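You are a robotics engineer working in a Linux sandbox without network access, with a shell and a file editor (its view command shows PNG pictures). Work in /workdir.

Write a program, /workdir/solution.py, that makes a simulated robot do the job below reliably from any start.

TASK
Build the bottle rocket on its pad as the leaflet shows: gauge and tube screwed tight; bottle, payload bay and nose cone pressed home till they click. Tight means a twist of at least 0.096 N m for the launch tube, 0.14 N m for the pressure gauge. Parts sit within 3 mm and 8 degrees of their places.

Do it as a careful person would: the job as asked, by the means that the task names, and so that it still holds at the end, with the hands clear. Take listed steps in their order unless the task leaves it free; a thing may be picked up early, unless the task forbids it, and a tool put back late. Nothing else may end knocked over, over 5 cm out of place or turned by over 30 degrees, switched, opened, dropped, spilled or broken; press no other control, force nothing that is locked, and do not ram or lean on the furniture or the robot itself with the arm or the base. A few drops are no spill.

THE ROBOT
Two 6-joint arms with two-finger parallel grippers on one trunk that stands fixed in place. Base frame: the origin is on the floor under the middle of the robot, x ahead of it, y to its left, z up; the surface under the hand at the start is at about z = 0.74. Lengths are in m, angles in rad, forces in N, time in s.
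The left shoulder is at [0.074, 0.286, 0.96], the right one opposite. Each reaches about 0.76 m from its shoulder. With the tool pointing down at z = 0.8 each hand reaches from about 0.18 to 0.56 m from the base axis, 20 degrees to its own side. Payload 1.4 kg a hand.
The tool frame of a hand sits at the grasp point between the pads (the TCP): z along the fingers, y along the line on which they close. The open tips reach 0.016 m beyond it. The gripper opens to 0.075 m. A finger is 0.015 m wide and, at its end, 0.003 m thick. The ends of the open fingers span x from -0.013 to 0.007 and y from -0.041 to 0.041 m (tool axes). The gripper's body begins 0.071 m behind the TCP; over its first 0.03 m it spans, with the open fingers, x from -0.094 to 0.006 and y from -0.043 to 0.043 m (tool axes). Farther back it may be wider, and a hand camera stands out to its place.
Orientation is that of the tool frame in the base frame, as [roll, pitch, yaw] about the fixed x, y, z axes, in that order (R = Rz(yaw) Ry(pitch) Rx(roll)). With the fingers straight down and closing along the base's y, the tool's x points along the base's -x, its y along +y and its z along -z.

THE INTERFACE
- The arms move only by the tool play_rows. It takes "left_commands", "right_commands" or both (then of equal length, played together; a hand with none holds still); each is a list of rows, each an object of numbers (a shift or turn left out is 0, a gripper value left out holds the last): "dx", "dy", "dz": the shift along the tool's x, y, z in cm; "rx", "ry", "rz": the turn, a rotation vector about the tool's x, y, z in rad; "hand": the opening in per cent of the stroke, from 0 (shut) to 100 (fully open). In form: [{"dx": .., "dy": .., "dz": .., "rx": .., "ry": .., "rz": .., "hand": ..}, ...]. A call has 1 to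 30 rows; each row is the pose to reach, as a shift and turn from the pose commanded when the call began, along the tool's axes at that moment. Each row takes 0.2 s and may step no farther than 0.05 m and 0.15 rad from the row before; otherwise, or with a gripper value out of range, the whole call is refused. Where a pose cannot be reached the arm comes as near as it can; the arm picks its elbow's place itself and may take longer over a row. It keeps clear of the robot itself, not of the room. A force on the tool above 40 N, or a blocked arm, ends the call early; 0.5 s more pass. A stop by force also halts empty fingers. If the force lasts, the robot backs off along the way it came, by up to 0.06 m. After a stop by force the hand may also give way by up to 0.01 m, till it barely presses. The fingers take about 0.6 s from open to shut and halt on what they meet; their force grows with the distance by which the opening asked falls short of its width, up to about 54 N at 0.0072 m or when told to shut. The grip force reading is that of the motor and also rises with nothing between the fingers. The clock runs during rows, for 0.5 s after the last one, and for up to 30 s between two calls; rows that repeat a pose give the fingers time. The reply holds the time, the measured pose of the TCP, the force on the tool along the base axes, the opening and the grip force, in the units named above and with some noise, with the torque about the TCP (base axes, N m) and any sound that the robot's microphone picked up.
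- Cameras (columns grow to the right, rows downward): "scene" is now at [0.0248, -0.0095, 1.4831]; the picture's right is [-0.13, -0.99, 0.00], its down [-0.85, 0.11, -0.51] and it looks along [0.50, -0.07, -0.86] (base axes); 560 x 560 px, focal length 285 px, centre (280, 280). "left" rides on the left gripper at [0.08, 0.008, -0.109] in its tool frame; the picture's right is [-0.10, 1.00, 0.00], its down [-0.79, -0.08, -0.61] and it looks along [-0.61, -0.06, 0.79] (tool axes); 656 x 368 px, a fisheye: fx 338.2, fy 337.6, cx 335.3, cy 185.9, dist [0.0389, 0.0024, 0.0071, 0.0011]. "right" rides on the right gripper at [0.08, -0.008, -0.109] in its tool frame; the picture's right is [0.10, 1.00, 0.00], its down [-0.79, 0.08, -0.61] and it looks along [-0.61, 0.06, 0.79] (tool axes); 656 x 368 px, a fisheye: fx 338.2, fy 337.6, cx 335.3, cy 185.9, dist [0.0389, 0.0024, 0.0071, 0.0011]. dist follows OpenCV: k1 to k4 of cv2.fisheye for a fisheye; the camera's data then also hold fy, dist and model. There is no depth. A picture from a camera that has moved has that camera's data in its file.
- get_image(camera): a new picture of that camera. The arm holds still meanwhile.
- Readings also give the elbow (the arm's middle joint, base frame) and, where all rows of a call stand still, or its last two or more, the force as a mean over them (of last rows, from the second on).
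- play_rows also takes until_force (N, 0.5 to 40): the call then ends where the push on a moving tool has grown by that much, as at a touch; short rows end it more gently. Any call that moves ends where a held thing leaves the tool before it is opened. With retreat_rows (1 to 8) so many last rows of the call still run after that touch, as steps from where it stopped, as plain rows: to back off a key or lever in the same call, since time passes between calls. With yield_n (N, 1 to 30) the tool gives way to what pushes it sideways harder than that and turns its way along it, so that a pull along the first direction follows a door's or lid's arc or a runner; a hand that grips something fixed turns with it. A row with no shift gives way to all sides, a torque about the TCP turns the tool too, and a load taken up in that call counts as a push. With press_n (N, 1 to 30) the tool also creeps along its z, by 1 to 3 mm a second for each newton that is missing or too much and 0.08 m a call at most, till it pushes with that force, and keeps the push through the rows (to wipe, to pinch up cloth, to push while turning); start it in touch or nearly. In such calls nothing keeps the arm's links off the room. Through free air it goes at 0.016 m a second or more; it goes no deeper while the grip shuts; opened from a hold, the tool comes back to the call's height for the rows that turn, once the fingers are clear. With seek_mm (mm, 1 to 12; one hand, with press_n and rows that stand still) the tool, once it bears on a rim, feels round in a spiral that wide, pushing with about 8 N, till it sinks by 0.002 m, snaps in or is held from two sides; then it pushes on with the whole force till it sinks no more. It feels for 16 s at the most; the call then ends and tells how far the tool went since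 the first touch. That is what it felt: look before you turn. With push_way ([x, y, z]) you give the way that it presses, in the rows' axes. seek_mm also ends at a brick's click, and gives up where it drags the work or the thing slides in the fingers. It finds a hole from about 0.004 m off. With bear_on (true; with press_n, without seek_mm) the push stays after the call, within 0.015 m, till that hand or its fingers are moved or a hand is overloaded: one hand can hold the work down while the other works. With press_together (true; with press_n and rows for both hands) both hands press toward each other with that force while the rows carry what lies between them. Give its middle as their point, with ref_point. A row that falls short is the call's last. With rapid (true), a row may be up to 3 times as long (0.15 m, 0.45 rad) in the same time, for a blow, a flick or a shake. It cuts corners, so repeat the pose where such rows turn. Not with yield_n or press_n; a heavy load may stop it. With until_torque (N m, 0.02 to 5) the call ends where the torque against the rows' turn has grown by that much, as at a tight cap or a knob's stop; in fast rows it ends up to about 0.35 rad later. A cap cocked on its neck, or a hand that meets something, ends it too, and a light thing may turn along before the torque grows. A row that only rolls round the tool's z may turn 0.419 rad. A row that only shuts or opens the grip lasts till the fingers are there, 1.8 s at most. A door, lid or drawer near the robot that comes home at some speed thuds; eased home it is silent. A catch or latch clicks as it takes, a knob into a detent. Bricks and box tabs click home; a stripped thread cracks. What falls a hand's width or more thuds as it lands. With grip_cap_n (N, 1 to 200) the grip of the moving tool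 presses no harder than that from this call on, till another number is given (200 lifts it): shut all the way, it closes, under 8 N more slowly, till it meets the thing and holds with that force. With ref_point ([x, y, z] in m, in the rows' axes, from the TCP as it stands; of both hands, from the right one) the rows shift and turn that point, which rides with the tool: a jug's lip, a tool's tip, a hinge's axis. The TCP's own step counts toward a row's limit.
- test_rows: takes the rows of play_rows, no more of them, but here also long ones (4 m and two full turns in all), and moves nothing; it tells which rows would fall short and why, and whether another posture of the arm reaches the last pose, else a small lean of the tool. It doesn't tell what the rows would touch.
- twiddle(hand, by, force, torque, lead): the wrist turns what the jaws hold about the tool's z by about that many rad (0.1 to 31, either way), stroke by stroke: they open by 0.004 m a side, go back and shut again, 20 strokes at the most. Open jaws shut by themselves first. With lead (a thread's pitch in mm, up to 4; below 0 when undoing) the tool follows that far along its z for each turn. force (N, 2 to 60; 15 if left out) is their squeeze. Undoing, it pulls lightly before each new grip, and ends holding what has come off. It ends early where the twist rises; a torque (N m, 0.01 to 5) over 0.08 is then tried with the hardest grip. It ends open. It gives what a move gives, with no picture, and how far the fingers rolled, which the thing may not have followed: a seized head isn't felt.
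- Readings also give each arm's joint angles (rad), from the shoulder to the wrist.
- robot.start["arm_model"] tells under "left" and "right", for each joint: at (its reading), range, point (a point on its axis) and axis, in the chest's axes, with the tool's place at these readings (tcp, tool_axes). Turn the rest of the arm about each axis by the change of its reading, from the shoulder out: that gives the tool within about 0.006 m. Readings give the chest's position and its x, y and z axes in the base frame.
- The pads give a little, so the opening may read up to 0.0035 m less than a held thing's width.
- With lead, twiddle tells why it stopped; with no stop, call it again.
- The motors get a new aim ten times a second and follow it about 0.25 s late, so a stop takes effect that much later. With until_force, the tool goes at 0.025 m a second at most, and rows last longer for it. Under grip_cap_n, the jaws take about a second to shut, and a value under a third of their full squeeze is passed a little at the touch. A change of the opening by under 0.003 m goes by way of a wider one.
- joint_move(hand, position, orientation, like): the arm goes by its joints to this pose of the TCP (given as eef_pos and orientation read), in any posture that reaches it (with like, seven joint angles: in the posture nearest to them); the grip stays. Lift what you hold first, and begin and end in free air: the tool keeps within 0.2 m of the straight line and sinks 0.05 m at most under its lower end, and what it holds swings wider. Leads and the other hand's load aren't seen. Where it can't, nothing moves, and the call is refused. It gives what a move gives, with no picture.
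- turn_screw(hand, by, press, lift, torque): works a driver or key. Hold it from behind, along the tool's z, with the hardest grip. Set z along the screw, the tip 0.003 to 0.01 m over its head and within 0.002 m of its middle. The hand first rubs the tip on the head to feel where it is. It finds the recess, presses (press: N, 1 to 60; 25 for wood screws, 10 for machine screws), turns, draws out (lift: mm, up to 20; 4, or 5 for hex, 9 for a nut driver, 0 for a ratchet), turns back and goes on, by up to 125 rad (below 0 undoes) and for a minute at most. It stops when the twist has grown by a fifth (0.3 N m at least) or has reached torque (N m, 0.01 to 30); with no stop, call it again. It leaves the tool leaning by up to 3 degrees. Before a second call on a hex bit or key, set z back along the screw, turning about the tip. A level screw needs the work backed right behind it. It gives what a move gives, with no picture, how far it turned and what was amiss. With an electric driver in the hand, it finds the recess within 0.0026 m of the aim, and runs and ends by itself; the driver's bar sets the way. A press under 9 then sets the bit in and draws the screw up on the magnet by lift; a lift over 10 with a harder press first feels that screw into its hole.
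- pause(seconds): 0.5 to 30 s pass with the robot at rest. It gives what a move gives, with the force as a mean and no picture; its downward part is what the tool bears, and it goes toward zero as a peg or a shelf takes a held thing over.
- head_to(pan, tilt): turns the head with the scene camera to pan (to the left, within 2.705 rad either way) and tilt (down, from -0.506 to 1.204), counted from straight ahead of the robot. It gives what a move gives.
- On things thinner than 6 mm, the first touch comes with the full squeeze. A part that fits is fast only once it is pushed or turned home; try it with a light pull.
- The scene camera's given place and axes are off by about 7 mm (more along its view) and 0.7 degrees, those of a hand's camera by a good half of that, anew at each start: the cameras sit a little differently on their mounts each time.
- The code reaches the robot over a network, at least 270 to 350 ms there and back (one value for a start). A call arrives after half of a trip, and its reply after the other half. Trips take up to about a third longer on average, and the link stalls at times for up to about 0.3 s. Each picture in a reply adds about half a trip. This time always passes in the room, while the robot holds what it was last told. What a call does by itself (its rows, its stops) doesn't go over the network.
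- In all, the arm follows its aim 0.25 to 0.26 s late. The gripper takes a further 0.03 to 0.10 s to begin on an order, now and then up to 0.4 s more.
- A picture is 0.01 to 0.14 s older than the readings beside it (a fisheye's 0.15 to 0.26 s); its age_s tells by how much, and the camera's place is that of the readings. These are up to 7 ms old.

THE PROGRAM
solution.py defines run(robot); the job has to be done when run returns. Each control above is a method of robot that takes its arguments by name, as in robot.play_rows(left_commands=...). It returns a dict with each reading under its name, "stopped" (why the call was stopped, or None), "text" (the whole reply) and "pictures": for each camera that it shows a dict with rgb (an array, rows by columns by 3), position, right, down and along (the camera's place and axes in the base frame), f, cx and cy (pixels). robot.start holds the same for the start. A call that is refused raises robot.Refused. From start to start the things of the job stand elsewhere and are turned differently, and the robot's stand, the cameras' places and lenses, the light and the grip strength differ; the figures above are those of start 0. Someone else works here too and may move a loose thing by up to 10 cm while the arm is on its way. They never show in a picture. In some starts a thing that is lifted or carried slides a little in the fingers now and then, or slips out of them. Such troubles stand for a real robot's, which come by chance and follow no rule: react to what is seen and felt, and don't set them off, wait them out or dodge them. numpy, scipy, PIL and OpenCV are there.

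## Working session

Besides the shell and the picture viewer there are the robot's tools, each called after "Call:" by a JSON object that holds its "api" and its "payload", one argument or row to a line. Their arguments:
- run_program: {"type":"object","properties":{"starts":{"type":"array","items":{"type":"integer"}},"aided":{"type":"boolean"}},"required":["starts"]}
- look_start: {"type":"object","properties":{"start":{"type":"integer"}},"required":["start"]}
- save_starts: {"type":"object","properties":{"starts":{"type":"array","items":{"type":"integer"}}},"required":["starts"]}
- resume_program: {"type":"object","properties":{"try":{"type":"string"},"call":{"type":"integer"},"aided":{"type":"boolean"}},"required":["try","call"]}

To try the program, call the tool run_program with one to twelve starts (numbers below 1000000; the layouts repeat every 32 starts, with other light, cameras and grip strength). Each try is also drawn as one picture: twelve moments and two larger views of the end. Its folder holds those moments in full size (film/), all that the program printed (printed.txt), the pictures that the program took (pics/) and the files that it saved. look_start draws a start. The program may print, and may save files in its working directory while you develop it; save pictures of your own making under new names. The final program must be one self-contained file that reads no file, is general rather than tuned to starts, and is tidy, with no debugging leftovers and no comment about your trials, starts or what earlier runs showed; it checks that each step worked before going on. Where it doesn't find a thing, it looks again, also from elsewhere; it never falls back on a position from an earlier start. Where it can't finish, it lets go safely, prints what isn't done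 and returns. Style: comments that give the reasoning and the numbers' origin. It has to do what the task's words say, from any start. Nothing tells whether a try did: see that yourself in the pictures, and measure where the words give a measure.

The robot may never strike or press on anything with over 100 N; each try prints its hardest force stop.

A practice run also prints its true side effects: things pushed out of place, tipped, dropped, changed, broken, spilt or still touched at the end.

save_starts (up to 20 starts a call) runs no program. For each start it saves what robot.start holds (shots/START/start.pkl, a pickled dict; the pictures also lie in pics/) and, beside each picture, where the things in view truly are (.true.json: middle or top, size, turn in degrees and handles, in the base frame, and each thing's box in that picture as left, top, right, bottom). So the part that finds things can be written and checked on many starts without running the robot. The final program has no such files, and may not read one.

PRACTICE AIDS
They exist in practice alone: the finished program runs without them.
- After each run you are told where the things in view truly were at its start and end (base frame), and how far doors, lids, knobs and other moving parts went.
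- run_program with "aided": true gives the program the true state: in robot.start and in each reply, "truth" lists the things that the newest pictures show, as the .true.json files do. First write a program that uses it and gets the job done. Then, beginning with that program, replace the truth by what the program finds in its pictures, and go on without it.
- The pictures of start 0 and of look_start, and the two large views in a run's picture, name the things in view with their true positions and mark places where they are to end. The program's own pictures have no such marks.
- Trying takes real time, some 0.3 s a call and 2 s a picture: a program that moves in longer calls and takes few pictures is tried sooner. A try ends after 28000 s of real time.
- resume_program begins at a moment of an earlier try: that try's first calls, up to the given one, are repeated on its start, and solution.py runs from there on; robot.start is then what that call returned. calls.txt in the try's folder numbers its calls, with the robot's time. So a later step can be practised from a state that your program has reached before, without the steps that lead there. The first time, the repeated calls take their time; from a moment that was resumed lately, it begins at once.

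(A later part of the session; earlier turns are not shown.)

Call:
{"api": "run_program", "payload": {
  "starts": [2,3,4,8,12],
  "aided": true
}}

```text
start 2: the program ran to its end; ended at 972 s after 495 calls; force stops 0; side effects: none; picture: runs/030_start2/film.png
truly, at the start (base frame, m): launch pad middle [0.405, 0.109, 0.761], turned -86.0 degrees; neck seal middle [0.453, 0.283, 0.744], turned -124.0 degrees; release collar middle [0.585, 0.324, 0.763], turned 147.0 degrees; fin can middle [0.264, 0.22, 0.771], turned -78.0 degrees; rocket fin middle [0.282, -0.104, 0.778], turned -88.0 degrees; rocket fin middle [0.324, -0.102, 0.778], turned -88.0 degrees; rocket fin middle [0.366, -0.101, 0.778], turned -88.0 degrees; rocket fin middle [0.408, -0.099, 0.778], turned -88.0 degrees; ballast weight middle [0.493, -0.09, 0.749], turned 115.0 degrees; rolled parachute middle [0.512, -0.229, 0.757], turned -77.0 degrees; launch tube middle [0.418, 0.372, 0.793], turned -95.0 degrees; rocket bottle middle [0.325, 0.468, 0.809], turned -31.0 degrees; payload bay middle [0.269, 0.057, 0.756], turned -164.0 degrees; nose cone middle [0.579, 0.016, 0.786], turned -24.0 degrees; pressure gauge middle [0.546, 0.117, 0.754], turned 59.0 degrees; fin holder middle [0.345, -0.099, 0.747], turned -88.0 degrees
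truly, at the end (base frame, m): launch pad middle [0.404, 0.109, 0.761], turned -86.0 degrees; neck seal middle [0.402, 0.146, 0.858], turned -151.0 degrees; release collar middle [0.585, 0.324, 0.763], turned 147.0 degrees; fin can middle [0.264, 0.22, 0.771], turned -78.0 degrees; rocket fin middle [0.282, -0.104, 0.778], turned -88.0 degrees; rocket fin middle [0.324, -0.102, 0.778], turned -88.0 degrees; rocket fin middle [0.366, -0.101, 0.778], turned -88.0 degrees; rocket fin middle [0.408, -0.099, 0.778], turned -88.0 degrees; ballast weight middle [0.493, -0.09, 0.749], turned 115.0 degrees; rolled parachute middle [0.512, -0.229, 0.757], turned -77.0 degrees; launch tube middle [0.401, 0.147, 0.814], turned -95.0 degrees; rocket bottle middle [0.325, 0.468, 0.809], turned -31.0 degrees; payload bay middle [0.269, 0.057, 0.756], turned -164.0 degrees; nose cone middle [0.579, 0.016, 0.786], turned -24.0 degrees; pressure gauge middle [0.374, 0.034, 0.776], turned 85.0 degrees; bottle holder middle [0.422, 0.421, 0.751], turned -95.0 degrees
29 gauge++; 70 screw gauge; 153 tube+; 185 screw tube; 241 seal; 259 !the seal is no longer between the fingers; 259 seek seal+; 308 !the seal does not sit in its place; 308 seal; 308 seek seal; 340 !the seal is not to be seen; 340 seal; 340 seek seal; 371 !the seal is not to be seen; 371 seal; 371 seek seal; 402 !the seal is not to be seen; 402 seal; 402 seek seal; 433 !the seal is not to be seen; 433 seal; 433 seek seal; 464 !the seal is not to be seen; 464 seal; 464 seek seal; 495 !the seal is not to be seen; END Trouble('the seal is not to be seen') | cpu 71 real 19 min

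start 3: the program ran to its end; ended at 1550 s after 1026 calls; force stops 0; side effects: none; picture: runs/030_start3/film.png
truly, at the start (base frame, m): launch pad middle [0.477, -0.017, 0.761], turned 159.0 degrees; neck seal middle [0.275, 0.134, 0.744], turned -58.0 degrees; release collar middle [0.26, 0.017, 0.763], turned -67.0 degrees; fin can middle [0.27, 0.224, 0.771], turned 106.0 degrees; rocket fin middle [0.346, -0.251, 0.778], turned -60.0 degrees; rocket fin middle [0.382, -0.23, 0.778], turned -60.0 degrees; rocket fin middle [0.418, -0.209, 0.778], turned -60.0 degrees; rocket fin middle [0.455, -0.188, 0.778], turned -60.0 degrees; ballast weight middle [0.569, -0.274, 0.749], turned 126.0 degrees; rolled parachute middle [0.501, -0.332, 0.757], turned 92.0 degrees; launch tube middle [0.38, 0.163, 0.793], turned -105.0 degrees; rocket bottle middle [0.451, 0.21, 0.809], turned -32.0 degrees; payload bay middle [0.554, -0.181, 0.756], turned -105.0 degrees; nose cone middle [0.259, -0.247, 0.786], turned -101.0 degrees; pressure gauge middle [0.527, 0.37, 0.754], turned 7.0 degrees; fin holder middle [0.399, -0.218, 0.747], turned -60.0 degrees
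truly, at the end (base frame, m): launch pad middle [0.477, -0.016, 0.761], turned 159.0 degrees; release collar middle [0.512, -0.03, 0.785], turned -101.0 degrees; fin can middle [0.512, -0.029, 0.831], turned -110.0 degrees; rocket fin middle [0.532, 0.026, 0.844], turned 70.0 degrees; rocket fin middle [0.458, -0.009, 0.844], turned 160.0 degrees; rocket fin middle [0.492, -0.083, 0.844], turned -110.0 degrees; launch tube middle [0.512, -0.03, 0.814], turned -91.0 degrees; rocket bottle middle [0.512, -0.029, 0.86], turned -54.0 degrees; payload bay middle [0.512, -0.029, 0.924], turned -94.0 degrees; nose cone middle [0.512, -0.029, 0.979], turned -58.0 degrees; pressure gauge middle [0.421, 0.042, 0.776], turned -2.0 degrees
29 gauge+; 62 screw gauge; 143 tube++; 197 screw tube; 212 !the tube is not where it was; 212 tube; 212 seek tube; 219 screw tube; 227 !the tube is not where it was; 227 tube; 227 seek tube; 234 screw tube; 301 seal+; 338 !the right arm was stopped: stopped in row 3 (right hand): the held ; 366 collar+; 406 can+; 444 fin; 444 turn can -22+; 503 fin++; 557 fin; 557 turn can -106+++++; 686 fin; 686 turn can -91; 719 !the fin is not well between the fingers; 719 fin; 719 seek fin; 737 !the fin is not well between the fingers; 737 fin; 737 seek fin++; 798 askew -30.3; 798 turn can 30; 817 askew -0.0; 817 bottle+; 864 bay+; 903 ballast+; 941 chute+; 983 nose+ | cpu 82 real 34 min

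start 4: the program ran to its end; ended at 1459 s after 895 calls; force stops 0; side effects: none; picture: runs/030_start4/film.png
truly, at the start (base frame, m): launch pad middle [0.406, 0.054, 0.761], turned -93.0 degrees; neck seal middle [0.559, -0.006, 0.744], turned 157.0 degrees; release collar middle [0.281, -0.129, 0.763], turned 116.0 degrees; fin can middle [0.268, 0.211, 0.771], turned -78.0 degrees; rocket fin middle [0.381, -0.229, 0.778], turned -58.0 degrees; rocket fin middle [0.417, -0.207, 0.778], turned -58.0 degrees; rocket fin middle [0.453, -0.185, 0.778], turned -58.0 degrees; rocket fin middle [0.488, -0.163, 0.778], turned -58.0 degrees; ballast weight middle [0.247, -0.224, 0.749], turned -4.0 degrees; rolled parachute middle [0.366, -0.31, 0.757], turned -109.0 degrees; launch tube middle [0.546, 0.273, 0.793], turned -130.0 degrees; rocket bottle middle [0.406, 0.398, 0.809], turned 91.0 degrees; payload bay middle [0.578, -0.201, 0.756], turned -76.0 degrees; nose cone middle [0.355, -0.403, 0.786], turned 166.0 degrees; pressure gauge middle [0.319, 0.326, 0.754], turned 107.0 degrees; fin holder middle [0.433, -0.194, 0.747], turned -58.0 degrees
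truly, at the end (base frame, m): launch pad middle [0.407, 0.054, 0.761], turned -94.0 degrees; release collar middle [0.409, 0.092, 0.785], turned 133.0 degrees; fin can middle [0.409, 0.092, 0.831], turned 178.0 degrees; rocket fin middle [0.467, 0.09, 0.844], turned -2.0 degrees; rocket fin middle [0.411, 0.15, 0.844], turned 88.0 degrees; rocket fin middle [0.351, 0.094, 0.844], turned 178.0 degrees; rocket fin middle [0.407, 0.034, 0.844], turned -92.0 degrees; launch tube middle [0.409, 0.092, 0.814], turned -123.0 degrees; rocket bottle middle [0.409, 0.092, 0.86], turned 46.0 degrees; payload bay middle [0.409, 0.092, 0.924], turned -26.0 degrees; nose cone middle [0.409, 0.092, 0.979], turned -66.0 degrees; pressure gauge middle [0.367, -0.016, 0.776], turned 115.0 degrees
29 gauge++; 76 screw gauge; 159 tube+; 190 screw tube; 249 seal+; 296 collar+; 340 can+; 381 fin; 381 turn can -24+; 435 fin+++; 502 fin; 502 turn can -75+; 561 fin; 561 turn can -121++; 633 askew -28.2; 633 turn can 28; 649 askew 0.6; 649 bottle++; 709 bay; 712 !the bay is not where it was; 712 seek bay; 733 !the bay is not well between the fingers; 733 bay; 733 seek bay; 749 !the bay is not where it was; 749 bay; 749 seek bay+; 789 ballast+; 823 chute+; 856 nose+ | cpu 77 real 32 min

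start 8: the program ran to its end; ended at 1461 s after 895 calls; force stops 0; side effects: none; picture: runs/030_start8/film.png
truly, at the start (base frame, m): launch pad middle [0.373, -0.061, 0.761], turned -178.0 degrees; neck seal middle [0.397, 0.122, 0.744], turned -142.0 degrees; release collar middle [0.52, 0.331, 0.763], turned -20.0 degrees; fin can middle [0.267, 0.237, 0.771], turned -24.0 degrees; rocket fin middle [0.337, -0.202, 0.778], turned -101.0 degrees; rocket fin middle [0.379, -0.21, 0.778], turned -101.0 degrees; rocket fin middle [0.42, -0.218, 0.778], turned -101.0 degrees; rocket fin middle [0.461, -0.225, 0.778], turned -101.0 degrees; ballast weight middle [0.331, -0.371, 0.749], turned -124.0 degrees; rolled parachute middle [0.265, -0.239, 0.757], turned 115.0 degrees; launch tube middle [0.502, 0.139, 0.793], turned -89.0 degrees; rocket bottle middle [0.638, 0.117, 0.809], turned -136.0 degrees; payload bay middle [0.597, -0.264, 0.756], turned -172.0 degrees; nose cone middle [0.434, -0.399, 0.786], turned 64.0 degrees; pressure gauge middle [0.291, 0.099, 0.754], turned -70.0 degrees; fin holder middle [0.4, -0.211, 0.747], turned -101.0 degrees
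truly, at the end (base frame, m): launch pad middle [0.372, -0.059, 0.761], turned -179.0 degrees; release collar middle [0.41, -0.058, 0.785], turned -54.0 degrees; fin can middle [0.41, -0.059, 0.831], turned 89.0 degrees; rocket fin middle [0.468, -0.059, 0.844], turned -1.0 degrees; rocket fin middle [0.411, -0.001, 0.844], turned 89.0 degrees; rocket fin middle [0.409, -0.117, 0.844], turned -91.0 degrees; rocket fin middle [0.352, -0.058, 0.844], turned 179.0 degrees; launch tube middle [0.41, -0.058, 0.814], turned -78.0 degrees; rocket bottle middle [0.41, -0.059, 0.86], turned -158.0 degrees; payload bay middle [0.41, -0.059, 0.924], turned -133.0 degrees; nose cone middle [0.41, -0.059, 0.979], turned 116.0 degrees; pressure gauge middle [0.299, -0.026, 0.776], turned -47.0 degrees
29 gauge+; 58 screw gauge; 138 tube+; 173 screw tube; 229 seal; 253 !the seal is no longer between the fingers; 253 seek seal+; 296 collar+; 336 can+; 379 fin++++; 464 fin+++; 537 fin; 537 turn can 96+; 594 fin; 594 turn can 88++++; 698 askew -0.6; 698 bottle+; 749 bay+; 788 ballast+; 822 chute+; 857 nose+ | cpu 80 real 33 min

start 12: the program ran to its end; ended at 1853 s after 1253 calls; force stops 0; side effects: br bay is still touched; picture: runs/030_start12/film.png
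truly, at the start (base frame, m): launch pad middle [0.35, 0.088, 0.761], turned -90.0 degrees; neck seal middle [0.228, 0.058, 0.744], turned -54.0 degrees; release collar middle [0.275, 0.282, 0.763], turned 8.0 degrees; fin can middle [0.452, 0.478, 0.771], turned 1.0 degrees; rocket fin middle [0.252, -0.102, 0.778], turned -90.0 degrees; rocket fin middle [0.294, -0.102, 0.778], turned -90.0 degrees; rocket fin middle [0.336, -0.102, 0.778], turned -90.0 degrees; rocket fin middle [0.378, -0.102, 0.778], turned -90.0 degrees; ballast weight middle [0.468, -0.146, 0.749], turned -136.0 degrees; rolled parachute middle [0.28, -0.203, 0.757], turned -144.0 degrees; launch tube middle [0.431, 0.271, 0.793], turned -96.0 degrees; rocket bottle middle [0.485, 0.13, 0.809], turned -59.0 degrees; payload bay middle [0.35, -0.333, 0.756], turned 101.0 degrees; nose cone middle [0.479, 0.003, 0.786], turned -63.0 degrees; pressure gauge middle [0.528, 0.326, 0.754], turned 101.0 degrees; fin holder middle [0.315, -0.1, 0.747], turned -90.0 degrees
truly, at the end (base frame, m): launch pad middle [0.35, 0.088, 0.761], turned -90.0 degrees; release collar middle [0.35, 0.126, 0.785], turned -8.0 degrees; fin can middle [0.35, 0.125, 0.831], turned 92.0 degrees; rocket fin middle [0.408, 0.127, 0.844], turned 2.0 degrees; rocket fin middle [0.347, 0.183, 0.844], turned 92.0 degrees; rocket fin middle [0.352, 0.067, 0.844], turned -88.0 degrees; rocket fin middle [0.292, 0.123, 0.844], turned -178.0 degrees; ballast weight middle [0.468, -0.146, 0.749], turned -136.0 degrees; rolled parachute middle [0.28, -0.203, 0.757], turned -144.0 degrees; launch tube middle [0.35, 0.125, 0.814], turned -80.0 degrees; rocket bottle middle [0.35, 0.125, 0.86], turned -72.0 degrees; payload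 bay middle [0.349, 0.126, 0.945], turned 38.0 degrees; nose cone middle [0.479, 0.003, 0.786], turned -63.0 degrees; pressure gauge middle [0.315, 0.015, 0.776], turned 92.0 degrees; bottle holder middle [0.436, 0.32, 0.751], turned -97.0 degrees; fin holder middle [0.312, -0.1, 0.747], turned -90.0 degrees
29 gauge+; 63 screw gauge; 144 tube+; 175 screw tube; 237 seal+; 282 collar+; 326 can+; 366 fin+++; 437 fin+; 478 fin++++++++++++; 694 !the fin does not go in; 698 fin++++++++; 836 !the fin does not sit in its place; 836 fin; 836 seek fin; 843 aside bottle; 868 !the fin has moved; 868 fin; 868 turn can -106; 880 !the can is not well between the fingers; 880 fin; 880 turn can -106++; 967 fin; 970 !the fin has moved; 970 fin; 972 !the fin has moved; 972 fin; 980 !the fin has moved; 980 fin; 980 turn can -95++; 1070 askew 1.7; 1070 bottle+; 1113 bay; 1121 !the bay is not where it was; 1121 seek bay+++; 1201 !the bay is no longer between the fingers; 1201 bay; 1201 seek bay; 1220 !the bay is not well between the fingers; 1220 bay; 1220 seek bay+; END Enough() | cpu 134 real 45 min
```

View /workdir/runs/030_start4/film.png

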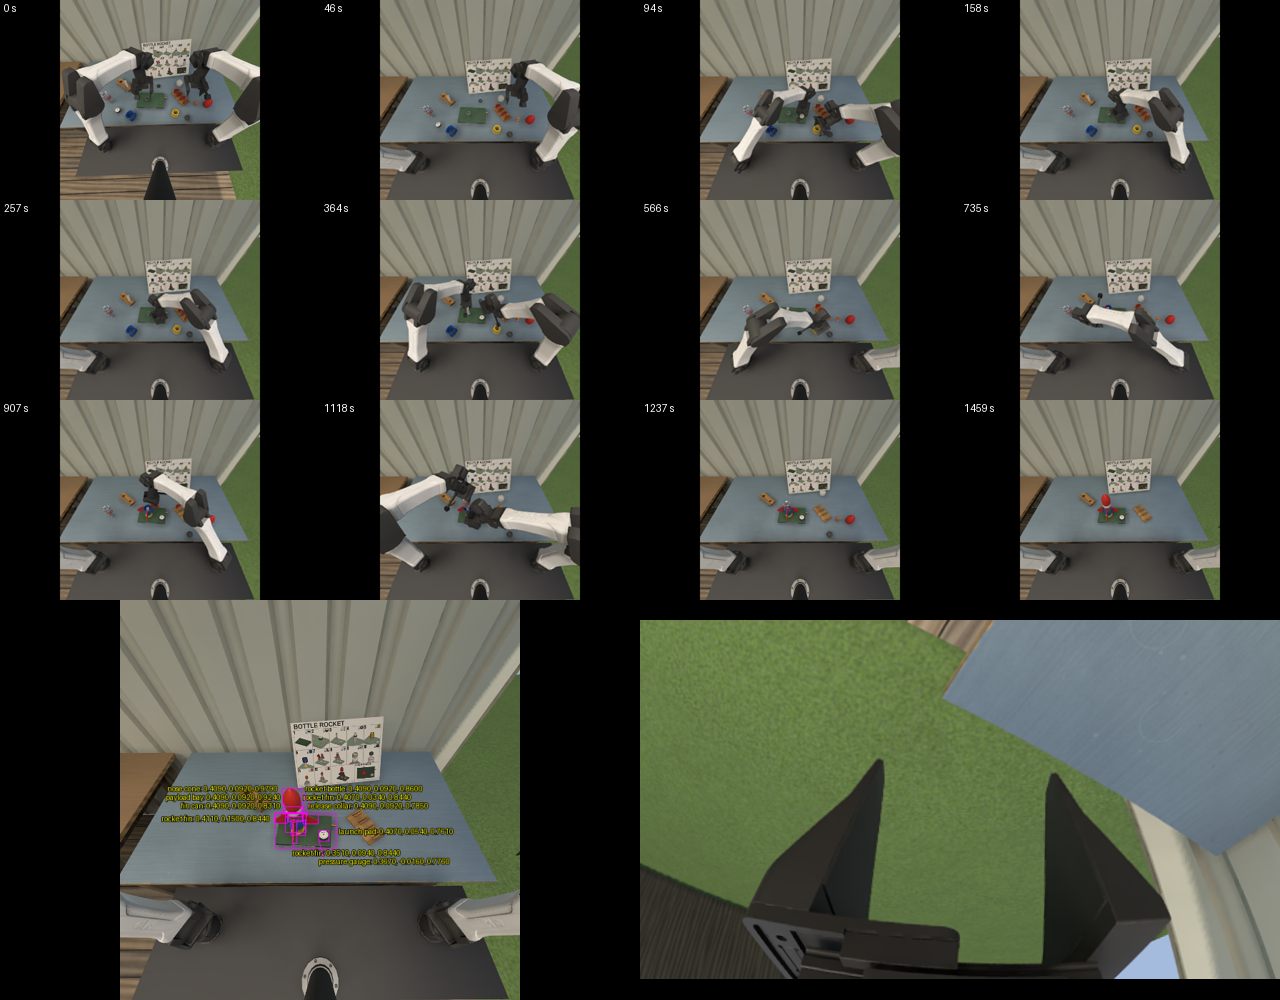

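```bash
cd /workdir; sed -n '/=== bottle/,$p' runs/030_start8/log.txt | cut -c1-200; ls runs/030_start8; tail -c 1500 runs/030_start8/printed.txt
```

```text
[698] === bottle
[698] leg 2.6 left tilt 40 goal
[701] look l | bottle 0.87 e[-2.5  1.2  0.5] t0/0
[708] look l | bottle 0.81 e[-2.5  1.2  0.5] t0/0
[712] gap 50.4
[714] look l | bottle 0.92 e[-3.9 -0.6 -0. ] t1/0
[714] leg 2.5 left tilt 41 goal
[716] look l | bottle 0.90 e[-4.7 -0.   2.1] t1/1 | tube nan e[-4.1 -0.3  0.1] t0/0
[718] helper worth 2.5 far 0.25
[720] look l | bottle 0.83 e[-4.2  1.6  2. ] t0/1 | tube nan e[-4.1 -0.3  0.1] t0/0
[721] look r | bottle 0.80 e[-3.6  1.1  1.5] t1/1 | tube 0.73 e[-4.1 -0.3  0.1] t0/0
[722]   to 75.0 h 76.7 off [-0.3  0.1] [ 0.2 -0.4  0.1] F [ 2.3 -2.7  0.3] 
[723]   to 74.2 h 75.7 off [0.4 0.6] [ 0.1 -0.2  0.1] F [-0.7  0.7 -0.1] 
[724] look l | bottle 0.84 e[-4.1  0.4  0.3] t0/1 | tube nan e[-4.1 -0.3  0.1] t0/0
[725] look r | bottle 0.79 e[-3.9  0.4  0.7] t0/1 | tube 0.80 e[-4.1 -0.3  0.1] t0/0
[726]   to 73.4 h 76.6 off [ 1.3 -0.1] [ 0.  -0.4  0.1] F [ 0.5 -0.3  0.8] 
[727]   to 72.6 h 74.1 off [1. 0.] [-0.  0. -0.] F [-3.2  1.8 -0.8] 
[728]   to 72.3 h 74.3 off [ 1.  -0.3] [-0.  -0.1  0. ] F [ 0.  -0.3  0.6] 
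[729]   to 72.0 h 72.9 off [0.3 0.9] [0.1 0.1 0. ] F [ 0.2 -1.7  2.3] 
[730]   to 71.7 h 72.8 off [-0.4  0.5] [0.1 0.1 0. ] F [-0.5 -0.2 -0.2] 
[731]   to 71.4 h 73.2 off [-0.2 -0.2] [ 0.  -0.  -0.1] F [-0.2 -0.4  0. ] 
[731] aligned bottle in 7 aside [0. 0. 0.] miss 0.3 h 73.2
[732]   to 67.4 h 68.8 off [-1.5  0.2] [ 0.2  0.1 -0.1] F [-2.8  1.4  0.1] 
[733]   to 63.4 h 65.7 off [-0.9  0.4] [ 0.   0.1 -0.2] F [-0.7  0.2  0.1] 
[734]   to 55.4 h 57.5 off [-1.1 -0. ] [ 0.   0.1 -0.2] F [0.6 0.1 1.2] 
[735]   to 47.4 h 51.1 off [-0.9 -0.3] [ 0.  -0.  -0.1] F [0.  0.5 0. ] 
[736]   to 39.4 h 42.4 off [-0.6 -0.2] [-0.  0. -0.] F [ 3.2 -2.7  1.4] 
[737]   to 31.4 h 34.3 off [0.2 0.3] [0.  0.1 0.1] F [ 1.1 -0.7  2.6] 
[738]   to 23.4 h 25.9 off [-0.8 -0.4] [ 0.1  0.1 -0. ] F [ 0.1 -0.7  0.6] 
[739]   to 15.4 h 17.3 off [-0.3 -0.2] [ 0.1  0.1 -0. ] F [0.1 0.2 0.4] 
[740]   to 7.4 h 10.2 off [-0.3 -0.2] [ 0.  0. -0.] F [ 0. -1.  0.] 
[741]   to -0.6 h 1.3 off [-0.4 -0.5] [ 0.   0.1 -0. ] F [-1.4 -0.1  1. ] 
[742]   to -2.9 h 0.7 off [-0.4 -1.1] [-0.   0.  -0.2] F [ 0.3 -0.2  1.6] 
[743]   >> heard: snap
[743]   press h -1.0 off [-0.1 -1.1  0.  -0.1 -0.   0. ] F [-0.3  1.   5.8] snap
[744]   press h -1.2 off [ 0.2 -1.4 -0.  -0.2 -0.2 -0. ] F [-2.7  4.3  5.3] snap
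[748] look l | bottle 0.75 e[-4.2  1.3  0.8] t0/0
[749] look r | bottle 0.85 e[-3.4  0.7  0.2] t0/0
[749] home? bottle [0.1 0.3 0.1] lean 0.4 score 0.85
[749] mark
[749] === bay
[749] leg 2.5 right tilt 20 goal
[752] look r | bay 0.77 e[-2.5 -1.1  0.3] t0/0
[759] look r | bay 0.66 e[-2.5 -1.1  0.3] t0/0
[761] gap 58.3
[763] look r | bay 0.60 e[-2.8 -2.3  1.2] t1/1
[763] leg 2.5 right tilt 20 goal
[765] look r | bay 0.56 e[-2.5  1.2  0.6] t0/0 | bottle 0.88 e[-4.   0.9  0.2] t0/0
[767] helper worth 1.8 far 0.25
[769] look l | bay 0.14 e[-3.1  0.4  0.6] t1/0 | bottle 0.67 e[-4.   0.9  0.3] t0/0
[770] look r | bay 0.56 e[-3.   0.4  0.6] t1/0 | bottle 0.92 e[-4.   0.8  0.3] t0/0
[771]   to 27.2 h 28.3 off [-0.1  0.4] [-0.2 -0.   0.4] F [1.7 0.7 0.4] 
[772]   to 26.1 h 25.1 off [-1.3  0.1] [0.  0.4 0.2] F [-3.1 -1.7 -1.8] 
[773] look l | bay 0.20 e[-3.5  0.1  1.3] t1/0 | bottle 0.73 e[-4.   0.9  0.3] t0/0
[774] look r | bay 0.52 e[-2.4  0.3  1.4] t1/0 | bottle 0.84 e[-3.9  0.8  0.2] t0/0
[775]   to 25.8 h 25.3 off [0.8 1.1] [-0.2 -0.2  0.1] F [0.7 0.2 0. ] 
[776]   to 25.5 h 24.3 off [0.4 0.2] [0.1 0.  0.2] F [4.2 2.8 0.3] 
[776] aligned bay in 3 aside [0. 0. 0.] miss 0.4 h 24.3
[777]   to 21.5 h 21.2 off [-0.9  1.1] [-0.1  0.2  0.3] F [-1.8 -2.  -0.7] 
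[778]   to 17.5 h 18.7 off [-0.5  0.4] [-0.   0.1  0.1] F [1.1 0.6 0.3] 
[779]   to 13.5 h 14.7 off [ 0.7 -0.2] [ 0.1 -0.  -0. ] F [5.8 3.8 0.8] 
[780]   to 5.5 h 6.9 off [ 0.2 -0.2] [ 0.1 -0.  -0. ] F [4.5 2.8 1.6] 
[781]   >> heard: snap
[781]   to -2.4 h 1.5 off [ 0.5 -0.5] [ 0.2 -0.4 -0.1] F [-1.3 -1.   0.3] snap
[782]   to -4.9 h 0.5 off [ 0.4 -0.2] [ 0.1 -0.3  0. ] F [-1.1 -1.2  2.2] snap
[783]   press h 0.1 off [ 0.5  0.  -0.   0.1 -0.2  0. ] F [ 0.4 -0.2  4.6] snap
[787] look l | bay 0.25 e[-3.   0.4  1.9] t1/0
[788] look r | bay 0.49 e[-2.9  0.2  1.6] t1/0
[788] home? bay [ 0.4 -0.2  1.6] lean 0.9 score 0.49
[788] mark
[788] === ballast
[788] leg 3.8 right tilt 20 goal
[791] look r | ballast 0.82 e[-4.3 -0.3 -0. ] t0/0
[796] look r | ballast 0.79 e[-4.3 -0.3 -0. ] t0/0
[798] gap 42.0
[800] look r | ballast 0.74 e[-4.4 -0.2 -0.1] t1/1
[800] leg 3.8 right tilt 21 goal
[802] look r | bay 0.44 e[-3.3  0.1  0.4] t0/0 | ballast 0.75 e[-2.6  0.6  0.1] t1/1
[804] helper worth 2.0 far 0.25
[806] look l | bay 0.40 e[-3.5 -0.1  0.8] t0/0 | ballast 0.59 e[-3.2  0.7  1.3] t0/0
[807] look r | bay 0.40 e[-3.4 -0.1  0.9] t0/0 | ballast 0.64 e[-3.4  0.7  1.1] t0/0
[808]   to 14.5 h 15.1 off [-0.6 -0.3] [-0.1  0.3  0.2] F [-5.  -3.1 -2.8] 
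[809]   to 12.9 h 15.3 off [-0.   0.5] [0.  0.1 0.1] F [0.2 1.6 1.2] 
[810] look l | bay 0.42 e[-3.5 -0.1  1. ] t0/0 | ballast 0.59 e[-4.   0.6  0.6] t0/0
[811] look r | bay 0.43 e[-3.5 -0.1  0.9] t0/0 | ballast 0.65 e[-4.   0.5  0.5] t0/0
[812]   to 11.2 h 9.7 off [ 0.5 -0.1] [-0.1 -0.  -0.1] F [1.3 1.9 1.5] 
[812] aligned ballast in 2 aside [0. 0. 0.] miss 0.5 h 9.7
[813]   to 7.2 h 4.9 off [-0.5 -0.1] [-0.3  0.2 -0.1] F [-3.5 -2.9 -1.4] 
[814]   to 3.2 h 2.3 off [0.5 0.4] [-0.1 -0.  -0.1] F [1.6 0.8 0.3] 
[815]   to -0.0 h 1.6 off [1.8 0.9] [ 0.1 -0.3 -0.1] F [2.1 1.2 3.3] 
[816]   to -2.7 h 1.5 off [ 2.2 -0.1] [ 0.2 -0.5 -0.3] F [1.7 2.3 5.5] 
[817]   press h 1.5 off [ 0.6 -0.  -0.   0.  -0.2 -0.2] F [-0.4  0.   0.4] 
[821] look l | ballast 0.68 e[-3.9  0.   0.5] t1/0
[822] look r | ballast 0.60 e[-3.9  0.1  0.5] t1/0
[822] home? ballast [ 0.4 -0.1 -0.7] lean 0.5 score 0.68
[822] mark
[822] === chute
[822] leg 3.4 left tilt 30 goal
[825] look l | chute 0.84 e[-5.1 -0.6 -0.1] t0/0
[832] look l | chute 0.79 e[-5.1 -0.6 -0.1] t0/0
[834] gap 27.1
[836] look l | chute 0.80 e[-5.   0.3  0.5] t1/1
[836] leg 3.8 left tilt 30 goal
[838] look l | chute 0.77 e[-2.4  0.   1.1] t0/0 | ballast 0.54 e[-3.9  0.5  1. ] t0/0
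[840] helper worth 1.7 far 0.25
[842] look l | chute 0.78 e[-3.  -0.4  0.8] t1/1 | ballast 0.52 e[-3.8  0.6  1. ] t0/0
[843] look r | chute 0.66 e[-3.1 -0.4  0.7] t1/1 | ballast 0.54 e[-3.8  0.6  0.9] t0/0
[844]   to 11.6 h 12.7 off [-0.2  0. ] [-0.1  0.1  0. ] F [ 4.2 -5.5  2.1] 
[845]   to 9.7 h 10.5 off [0.2 0.1] [ 0.1  0.2 -0. ] F [ 0.   1.  -0.9] 
[846] look l | chute 0.76 e[-2.7  0.3  0.7] t0/1 | ballast 0.49 e[-3.8  0.6  0.9] t0/0
[847] look r | chute 0.64 e[-2.8  0.3  0.7] t0/1 | ballast 0.53 e[-3.7  0.6  0.9] t0/0
[848]   to 8.8 h 10.0 off [-0.2 -0.4] [ 0.   0.1 -0. ] F [0.1 1.2 0.2] 
[848] aligned chute in 2 aside [0. 0. 0.] miss 0.5 h 10.0
[849]   to 4.8 h 6.2 off [-0.4  0.4] [-0.   0.1 -0. ] F [ 0.7 -1.9  0.8] 
[850]   to 0.8 h 1.6 off [0.4 0.2] [-0.   0.1 -0. ] F [ 0.5 -1.   0.4] 
[851]   to -1.7 h -0.3 off [ 0.3 -0.1] [-0.   0.1 -0.1] F [ 1.5 -1.4  0.6] 
[852]   press h -0.4 off [ 0.4  0.  -0.  -0.3 -0.2 -0.1] F [ 2.  -1.9  1.5] 
[856] look l | chute 0.82 e[-3.7  0.7  1.9] t0/0
[857] look r | chute 0.79 e[-3.5  0.3  1.4] t1/0
[857] home? chute [ 0.2  0.2 -0.4] lean 0.8 score 0.82
[857] mark
[857] === nose
[857] leg 2.5 right tilt 30 goal
[860] look r | nose 0.98 e[-4.7 -0.8  0.5] t0/0
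[865] look r | nose 0.97 e[-4.7 -0.7  0.5] t0/0
[868] gap 58.3
[870] look r | nose 0.99 e[-3.6 -0.9  0.6] t0/1
[870] leg 2.5 right tilt 30 goal
[872] look r | nose 0.96 e[-4.1  0.1  1.4] t1/0 | bay 0.53 e[-3.2  0.2  0.9] t0/0
[875] helper worth 1.7 far 0.25
[877] look l | nose 0.97 e[-3.5  0.7  1.2] t2/2 | bay 0.34 e[-3.3  0.2  0.9] t0/0
[878] look r | nose 0.94 e[-3.6  0.8  1.3] t2/2 | bay 0.36 e[-3.3  0.2  0.9] t0/0
[879]   to 15.3 h 15.8 off [ 0.4 -0.2] [ 0.1 -0.2 -0.1] F [1.1 1.4 1.2] 
[880]   to 13.7 h 14.7 off [0.6 0.1] [ 0.1 -0.2 -0.1] F [1.  1.9 1. ] 
[881] look l | nose 0.98 e[-3.5 -0.3  0.7] t1/0 | bay 0.32 e[-3.3  0.2  0.9] t0/0
[882] look r | nose 0.93 e[-3.5  0.8  0.8] t0/0 | bay 0.36 e[-3.3  0.2  0.9] t0/0
[883]   to 12.7 h 13.3 off [ 0.1 -0.4] [ 0.2 -0.1  0.1] F [3.8 3.7 1.6] 
[883] aligned nose in 2 aside [0. 0. 0.] miss 0.4 h 13.3
[884]   to 8.7 h 8.5 off [ 0.1 -0.4] [ 0.1 -0.1 -0. ] F [ 1.1  1.4 -0.2] 
[885]   to 4.7 h 5.5 off [ 0.1 -0.2] [ 0.1 -0.2 -0.1] F [1.4 1.2 0.6] 
[886]   to 0.7 h 2.1 off [-0.3 -0.3] [ 0.2 -0.3  0. ] F [1.3 2.2 1. ] 
[887]   >> heard: snap
[887]   to -2.5 h 0.6 off [-0.8  0.4] [ 0.  -0.1  0.1] F [-2.8 -3.1 -1.9] snap
[888]   press h -0.2 off [-1.  -0.2 -0.   0.2 -0.1  0.1] F [1.2 0.8 4.1] snap
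[892] look l | nose 0.98 e[-3.3  1.4  1.2] t0/0
[893] look r | nose 0.97 e[-3.4  1.2  1.1] t0/0
[893] home? nose [-0.6 -0.1  1. ] lean 0.2 score 0.98
calls.txt
film
film.png
log.txt
looks.pkl
marks.pkl
moves.pkl
pics
printed.txt
solution.py
29 gauge+; 58 screw gauge; 138 tube+; 173 screw tube; 229 seal; 253 !the seal is no longer between the fingers; 253 seek seal+; 296 collar+; 336 can+; 379 fin++++; 464 fin+++; 537 fin; 537 turn can 96+; 594 fin; 594 turn can 88++++; 698 askew -0.6; 698 bottle+; 749 bay+; 788 ballast+; 822 chute+; 857 nose+ | cpu 80 real 33 min
```

```bash
cd /workdir && for s in 2 8 3 4 12; do echo "--- $s"; sed -n '/=== seal/,/=== collar/p' runs/030_start$s/log.txt | grep -v "find leaflet" | head -48 | cut -c1-170; done
```

```text
--- 2
[241] === seal
[241] leg 3.1 left tilt 30 goal
[243] look l | seal 0.90 e[ 0.1  0.9 -0.3] t0/0
[248] look l | seal 0.92 e[ 0.2  0.9 -0.3] t0/0
[255] gap 31.9
[257] look l | seal -0.31 e[ 4.   0.5 30.8] t1/0
[259] TROUBLE the seal is no longer between the fingers
[259] === seal
[259] === seek seal
[265]   find seal [(0.67, [0.44, 0.28]), (0.2, [0.18, 0.27])] None
[265] leg 3.1 left tilt 30 goal
[267] look l | seal 0.91 e[ 1.1  0.6 -0.3] t0/0
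[271] look l | seal 0.90 e[ 1.1  0.7 -0.3] t0/0
[278] gap 31.6
[280] look l | seal 0.83 e[0.6 0.4 0.5] t2/1
[280] leg 2.6 left tilt 30 goal
[282] look l | seal 0.59 e[ 1.7 -1.2  1.4] t1/1 | tube 0.77 e[ 0.6 -0.5  0.1] t0/0
[284] helper worth 2.4 far 0.25
[286] look l | seal 0.64 e[ 1.7 -0.8  0. ] t1/0 | tube 0.80 e[ 0.6 -0.4  0.1] t0/0
[287] look r | seal 0.81 e[ 1.1 -0.6  0.3] t1/0 | tube 0.50 e[ 0.5 -0.5  0.1] t0/0
[288]   to 83.5 h 83.5 off [-0.6  0.3] [ 0.1 -0.1 -0.2] F [ 2.8 -1.9  0.1] 
[289]   to 83.2 h 82.2 off [-0.5 -0.6] [ 0.1 -0.  -0.3] F [-1.   0.9  0.6] 
[290] look l | seal 0.63 e[ 1.2 -0.2  0.5] t0/1 | tube 0.84 e[ 0.6 -0.5  0.1] t0/0
[291] look r | seal 0.85 e[ 1.  -0.   0.7] t0/1 | tube 0.45 e[ 0.6 -0.5  0.2] t0/0
[292]   to 82.9 h 82.1 off [-0.4  0. ] [ 0.2 -0.1 -0.2] F [-1.1  0.4 -0.2] 
[292] aligned seal in 2 aside [0. 0. 0.] miss 0.4 h 82.1
[293]   to 78.9 h 79.1 off [1.1 0.3] [ 0.  -0.1 -0. ] F [-4.2  0.6 -0.8] 
[294]   to 74.9 h 76.5 off [ 1.1 -0.7] [ 0.1  0.1 -0.2] F [0.8 0.5 1.7] 
[295]   to 70.9 h 75.1 off [ 2.1 -0.4] [ 0.1 -0.1 -0.1] F [-1.5  0.6  2.2] 
[296]   to 66.9 h 72.3 off [ 2.3 -0.3] [ 0.1 -0.1 -0.1] F [-1.2  0.2  5.7] 
[297]   to 63.7 h 71.9 off [ 2.2 -0.7] [ 0.1 -0.2 -0.1] F [-1.6  1.6  5.2] 
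[301] look l | seal -0.26 e[ -0.4   0.4 -68.6] t0/19
[302] look r | seal nan e[ -0.4   0.4 -68.6] t0/19
[302] home? seal [-0.  0.  3.] lean 0.0 score -0.26
[302] helper worth 2.7 far 0.2
[304] look l | seal -0.27 e[ -0.4   0.4 -68.6] t0/19
[305] look r | seal nan e[ -0.4   0.4 -68.6] t0/19
[305] home? seal [0. 0. 3.] lean 0.0 score -0.27
[305] helper worth 2.7 far 0.2
[307] look l | seal -0.17 e[ -0.4   0.4 -68.6] t0/19
[308] look r | seal 0.11 e[ -0.3   0.5 -68.6] t0/19
[308] home? seal [0. 0. 3.] lean 0.0 score 0.11
[308] TROUBLE the seal does not sit in its place
[308] === seal
[308] === seek seal
[315]   find seal [(-0.23, [0.4, 0.15]), (0.17, [0.4, 0.15]), (0.0, [0.19, -0.19]), (0.2, [0.18, -0.06])] None
[321]   find seal [(-0.18, [0.4, 0.15]), (0.18, [0.4, 0.15]), (0.04, [0.19, -0.19]), (0.21, [0.18, 0.27]), (0.12, [0.18, -0.06]), (0.05, [0.18, -0.21])] None
[325]   find seal [(-0.16, [0.4, 0.15]), (0.18, [0.4, 0.15]), (0.04, [0.19, -0.19]), (0.21, [0.18, 0.27]), (0.16, [0.18, 0.58])] None
--- 8
[229] === seal
[229] leg 3.0 right tilt 40 goal
[231] look r | seal 0.74 e[-4.1  1.1 -0.3] t0/0
[240] look r | seal 0.60 e[-4.   1.1 -0.3] t0/0
[247] gap 31.7
[249] look r | seal 0.87 e[-3.9  2.5  0.4] t1/1
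[249] leg 2.6 right tilt 39 goal
[250]   >> heard: thud
[251] look r | seal -0.22 e[-25.  -37.5 122.7] t0/180 | tube 0.49 e[-4.1  0.1  0. ] t0/0
[253] TROUBLE the seal is no longer between the fingers
[253] === seal
[253] === seek seal
[260]   find seal [(0.62, [0.43, -0.02])] None
[260] leg 8.0 left tilt 45 goal
[263] look l | seal 0.82 e[-4.   0.6 -0.3] t0/180
[268] look l | seal 0.71 e[-4.   0.6 -0.3] t0/180
[272] gap 31.4
[274] look l | seal 0.76 e[-3.1 -0.2  0.2] t0/180
[274] leg 3.3 left tilt 44 goal
[276] look l | seal 0.72 e[-4.2  0.4  1.4] t1/179 | tube 0.35 e[-4.1  0.   0.1] t0/0
[278] helper worth 2.3 far 0.25
[280] look l | seal 0.75 e[-3.1  0.4  1.4] t0/180 | tube 0.23 e[-4.1  0.1  0.1] t0/0
[281] look r | seal 0.64 e[-4.2  0.4  1.3] t0/180 | tube 0.37 e[-4.1  0.1  0. ] t0/0
[282]   to 84.5 h 84.7 off [-1.1 -0.4] [0.1 0.3 0. ] F [-1.8  0.1  0.2] 
[283]   to 83.6 h 85.1 off [ 0.1 -0.9] [ 0.  -0.2  0. ] F [ 2.  -2.3  0.7] 
[284] look l | seal 0.70 e[-4.   0.2  1.6] t0/180 | tube 0.31 e[-4.1  0.1  0. ] t0/0
[285] look r | seal 0.60 e[-3.9 -0.1  1.4] t0/180 | tube 0.35 e[-4.1  0.1  0. ] t0/0
[286]   to 82.5 h 84.2 off [ 1.1 -0.6] [-0.1 -0.2  0.1] F [ 0.7 -0.9  0.7] 
[287]   to 81.9 h 82.5 off [0.2 0.1] [-0.1 -0.1  0.1] F [-0.3 -0.7  1.2] 
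[287] aligned seal in 3 aside [0. 0. 0.] miss 0.3 h 82.5
[288]   to 77.9 h 79.9 off [-0.2  0.6] [-0.1 -0.1  0.1] F [ 0.5 -0.5  0.3] 
[289]   to 73.9 h 77.3 off [0.4 0.1] [-0.3 -0.3  0.1] F [ 0.9 -1.2  1.4] 
[290]   to 69.9 h 74.9 off [ 0.6 -1.2] [-0.6 -0.5 -0.1] F [-0.4  0.8  0.9] 
[291]   to 64.0 h 67.9 off [ 1.  -0.9] [-0.5 -0.4  0.1] F [-0.3 -0.3  3. ] 
[295] look l | seal 0.66 e[-4.2  1.   0.2] t1/180
[296] look r | seal 0.62 e[-3.9  0.7  0.1] t1/180
[296] home? seal [ 0.3  0.1 -0.2] lean 0.6 score 0.66
[296] mark
[296] === collar
--- 3
[301] === seal
[301] leg 3.1 right tilt 40 goal
[303] look r | seal 0.76 e[-2.6  0.6 -0.3] t0/0
[312] look r | seal 0.73 e[-2.6  0.6 -0.3] t0/0
[319] gap 31.4
[321] look r | seal 0.76 e[-2.8 -0.2  0.1] t1/1
[321] leg 2.7 right tilt 39 goal
[323] look r | seal 0.81 e[-0.3  1.2  0.5] t0/1 | tube 0.67 e[-0.   2.  -0.5] t0/0
[325] helper worth 2.3 far 0.25
[327] look l | seal 0.76 e[0.1 2.3 0.7] t1/1 | tube 0.62 e[-0.   2.  -0.5] t0/0
[328] look r | seal 0.73 e[0.3 1.9 0.5] t1/1 | tube 0.52 e[ 0.   1.9 -0.6] t0/0
[329]   to 84.6 h 81.7 off [ 0.1 -0.1] [-0.3  0.1  0. ] F [ 1.2  0.7 -0.2] 
[330]   to 84.3 h 81.5 off [-0.1 -0.1] [-0.4  0.2  0. ] F [-0.3 -0.2  0.8] 
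[331] look l | seal 0.80 e[0.2 1.7 0.6] t1/1 | tube 0.64 e[ 0.1  1.9 -0.6] t0/0
[332] look r | seal 0.79 e[0.2 1.8 0.6] t0/1 | tube 0.53 e[ 0.   2.  -0.5] t0/0
[333]   to 84.0 h 79.7 off [ 0.3 -0.6] [-0.2  0.   0. ] F [4.7 3.1 0. ] 
[334]   to 83.7 h 79.2 off [ 0.2 -0.5] [-0.2  0.  -0. ] F [ 1.   1.4 -0.7] 
[334] aligned seal in 3 aside [0. 0. 0.] miss 0.5 h 79.2
[335]   to 79.7 h 79.0 off [1.8 0.6] [ 0.1 -0.4  0.1] F [ 0.5  0.  -0.9] 
[336]   to 75.7 h 77.4 off [1.8 0.3] [ 0.1 -0.5  0. ] F [-0.2 -0.1  0.5] 
[337]   to 71.7 h 76.2 off [2.4 1. ] [ 0.4 -0.9  0.1] F [-0.1 -0.1 -0.1] 
[338]   >> stopped in row 3 (right hand): the held thing left the tool; the commanded pose is now the measured one
[338] TROUBLE the right arm was stopped: stopped in row 3 (right hand): the held thing left the tool; the commanded pose is now the measured one
[341] look l | seal 0.44 e[0.8 1.5 2. ] t1/19
[342] look r | seal 0.13 e[0.9 1.2 1.8] t1/19
[342] === seal
[342] leg 2.7 right tilt 39 goal
[345] look r | seal 0.23 e[0.3 2.2 2.2] t1/19 | tube 0.61 e[ 0.1  2.1 -0.4] t0/0
[347] helper worth 2.0 far 0.25
[349] look l | seal 0.42 e[-0.2  2.8  1.7] t0/18 | tube 0.62 e[ 0.1  2.  -0.4] t0/0
[350] look r | seal 0.24 e[0.2 2.3 1.8] t0/18 | tube 0.56 e[ 0.1  2.  -0.4] t0/0
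[351]   to 83.0 h 83.4 off [0.2 0.7] [ 0.  -0.2  0.1] F [ 0.   0.1 -0.3] 
[352]   to 82.7 h 82.7 off [0.2 0.4] [ 0.  -0.2  0.1] F [1.  0.2 0.7] 
[353] look l | seal 0.50 e[0.3 2.2 2.3] t0/14 | tube 0.65 e[ 0.1  2.1 -0.4] t0/0
[354] look r | seal 0.40 e[0.4 2.1 2.4] t0/14 | tube 0.48 e[ 0.1  2.1 -0.3] t0/0
[355]   to 82.4 h 82.1 off [0.6 0.2] [ 0.   0.  -0.2] F [ 0.8  0.4 -0.2] 
[356]   to 82.1 h 81.6 off [0.3 0.4] [ 0.1 -0.1 -0.1] F [ 0.8  0.9 -0.5] 
[357]   to 81.8 h 81.5 off [0.2 0.4] [ 0.1 -0.1 -0.2] F [1.1 0.1 0.5] 
[357] aligned seal in 4 aside [0. 0. 0.] miss 0.4 h 81.5
[358]   to 77.8 h 78.8 off [-0.3 -0.1] [ 0.2 -0.1 -0.1] F [2.2 1.  0.4] 
[359]   to 73.8 h 76.5 off [-0.3 -0.1] [ 0.2 -0.3 -0.2] F [0.4 0.  0.7] 
[360]   to 69.8 h 73.4 off [-0.2  0. ] [ 0.2 -0.3 -0.2] F [-0.6  0.4  1.5] 
[361]   to 65.4 h 67.4 off [-0.1 -0.2] [ 0.2 -0.2 -0.2] F [-0.2  0.1  1.8] 
[365] look l | seal 0.59 e[0.7 1.4 0.9] t0/0
[366] look r | seal 0.43 e[0.5 1.5 0.5] t1/0
[366] home? seal [0.4 0.2 0.6] lean 0.4 score 0.59
[366] mark
[366] === collar
--- 4
[249] === seal
[249] leg 3.0 right tilt 40 goal
[252] look r | seal 0.89 e[-4.6  1.9 -0.3] t0/0
[262] look r | seal 0.91 e[-4.7  1.9 -0.3] t0/0
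[268] gap 30.9
[270] look r | seal 0.85 e[-3.9  1.  -0.2] t1/1
[270] leg 2.7 right tilt 39 goal
[272] look r | seal 0.86 e[-4.9  1.3 -0.3] t0/1 | tube 0.68 e[-6.3  0.5 -0.5] t0/0
[274] helper worth 2.1 far 0.25
[276] look l | seal 0.62 e[-7.5  1.9  0.5] t0/0 | tube 0.59 e[-6.3  0.5 -0.3] t0/0
[277] look r | seal 0.72 e[-6.6  1.5  0.4] t0/0 | tube 0.63 e[-6.3  0.4 -0.3] t0/0
[278]   to 83.8 h 84.3 off [-0.7 -0.4] [-0.2 -0.2 -0. ] F [-0.2 -0.5  0.5] 
[279]   to 83.1 h 82.7 off [-0.5 -0.7] [-0.3 -0.1 -0.1] F [-0.2 -0.7  0.1] 
[280] look l | seal 0.69 e[-6.7  0.6  0.7] t0/1 | tube 0.62 e[-6.3  0.4 -0.3] t0/0
[281] look r | seal 0.82 e[-6.8  0.7  0.7] t0/1 | tube 0.61 e[-6.3  0.4 -0.2] t0/0
[282]   to 82.8 h 82.2 off [-1.5  0.4] [-0.3  0.1  0.1] F [-0.3 -1.5  1.1] 
[283]   to 82.5 h 82.5 off [-1.  0.] [-0.2  0.1  0.1] F [-0.1 -0.2  1.1] 
[284]   to 82.2 h 80.4 off [ 0.2 -0.9] [-0.4  0.2 -0. ] F [-2.3 -3.8  0.3] 
[285]   to 81.9 h 81.3 off [0.3 0.7] [0.  0.1 0.1] F [-0.2 -0.7  0. ] 
[286]   to 81.6 h 81.3 off [0.8 0.4] [0.  0.1 0.1] F [ 0.2  0.4 -0.1] 
[287]   to 81.3 h 80.1 off [0.2 0.6] [ 0.1 -0.1 -0.2] F [2.1 0.8 0. ] 
[287] aligned seal in 7 aside [0. 0. 0.] miss 0.6 h 80.1
[288]   to 77.3 h 77.6 off [0.2 0.4] [ 0.2 -0.2 -0.2] F [ 1.  -0.6  1. ] 
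[289]   to 73.3 h 76.6 off [0.9 1.5] [ 0.6 -0.4 -0.2] F [0.5 0.  0.7] 
[290]   to 69.3 h 73.1 off [1.4 2.6] [ 0.6 -0.6 -0.2] F [2.2 2.5 1.9] 
[291]   to 65.2 h 69.0 off [1.6 1.8] [ 0.7 -0.6 -0.3] F [ 0.7  0.4 -0.1] 
[295] look l | seal 0.56 e[-6.1  0.7  0.4] t0/0
[296] look r | seal 0.63 e[-6.2  0.7  0.3] t1/0
[296] home? seal [0.2 0.1 0.3] lean 0.5 score 0.63
[296] mark
[296] === collar
--- 12
[237] === seal
[237] leg 3.3 left tilt 20 goal
[239] look l | seal 0.82 e[ 8.9 -1.3 -0.3] t0/0
[248] look l | seal 0.63 e[ 9.  -1.3 -0.3] t0/0
[255] gap 31.1
[257] look l | seal 0.71 e[ 8.8 -0.8  0.8] t1/2
[257] leg 2.8 left tilt 22 goal
[259] look l | seal 0.53 e[10.2 -0.7  0.5] t2/1 | tube 0.50 e[ 9.4 -0.9 -0.4] t0/0
[261] helper worth 2.5 far 0.25
[263] look l | seal 0.51 e[ 9.6 -1.5  0.8] t0/3 | tube 0.28 e[ 9.5 -0.9 -0.4] t0/0
[264] look r | seal 0.50 e[ 9.6 -1.6  1.1] t0/3 | tube 0.65 e[ 9.5 -0.9 -0.5] t0/0
[265]   to 84.8 h 86.2 off [1.5 0.5] [-0.1 -0.2  0.1] F [-0.8 -0.3 -0.1] 
[266]   to 83.2 h 84.0 off [0.8 0. ] [-0.1 -0.2 -0.1] F [-0.1  0.3  1.3] 
[267] look l | seal 0.52 e[10.3 -0.8  0.5] t0/3 | tube 0.37 e[ 9.5 -0.9 -0.5] t0/0
[268] look r | seal 0.59 e[10.3 -0.8  0.7] t0/3 | tube 0.62 e[ 9.5 -0.9 -0.3] t0/0
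[269]   to 82.8 h 83.5 off [-0.5 -0.3] [-0.   0.1 -0.1] F [-3.2  1.3  0.3] 
[270]   to 82.5 h 83.6 off [-0.1  0.1] [-0.  -0.  -0.1] F [-0.9  0.3  0. ] 
[270] aligned seal in 3 aside [0. 0. 0.] miss 0.2 h 83.6
[271]   to 78.5 h 79.5 off [0.5 0.1] [-0.  -0.  -0.1] F [ 0.4 -1.4  1.2] 
[272]   to 74.5 h 75.9 off [ 0.6 -0.3] [-0.  -0.  -0.1] F [-0.1  0.8  0.7] 
[273]   to 70.5 h 72.9 off [-0.3  0.5] [-0.  -0.  -0.1] F [ 0.2 -0.4  0.5] 
[274]   to 66.6 h 69.0 off [0.1 0.2] [0.  0.1 0. ] F [-0.4 -0.4  0.6] 
[278] look l | seal 0.04 e[ 9.9 -0.9  2.5] t1/0
[279] look r | seal nan e[10.  -0.9  2.6] t1/0
[279] home? seal [ 0.1 -0.2  2.7] lean 0.6 score 0.04
[279] helper worth 2.7 far 0.2
[281] look l | seal 0.53 e[10.  -0.9  0.3] t1/0
[282] look r | seal nan e[10.  -0.9  0.3] t1/0
[282] home? seal [ 0.2 -0.3  0.2] lean 0.5 score 0.53
[282] mark
[282] === collar
```

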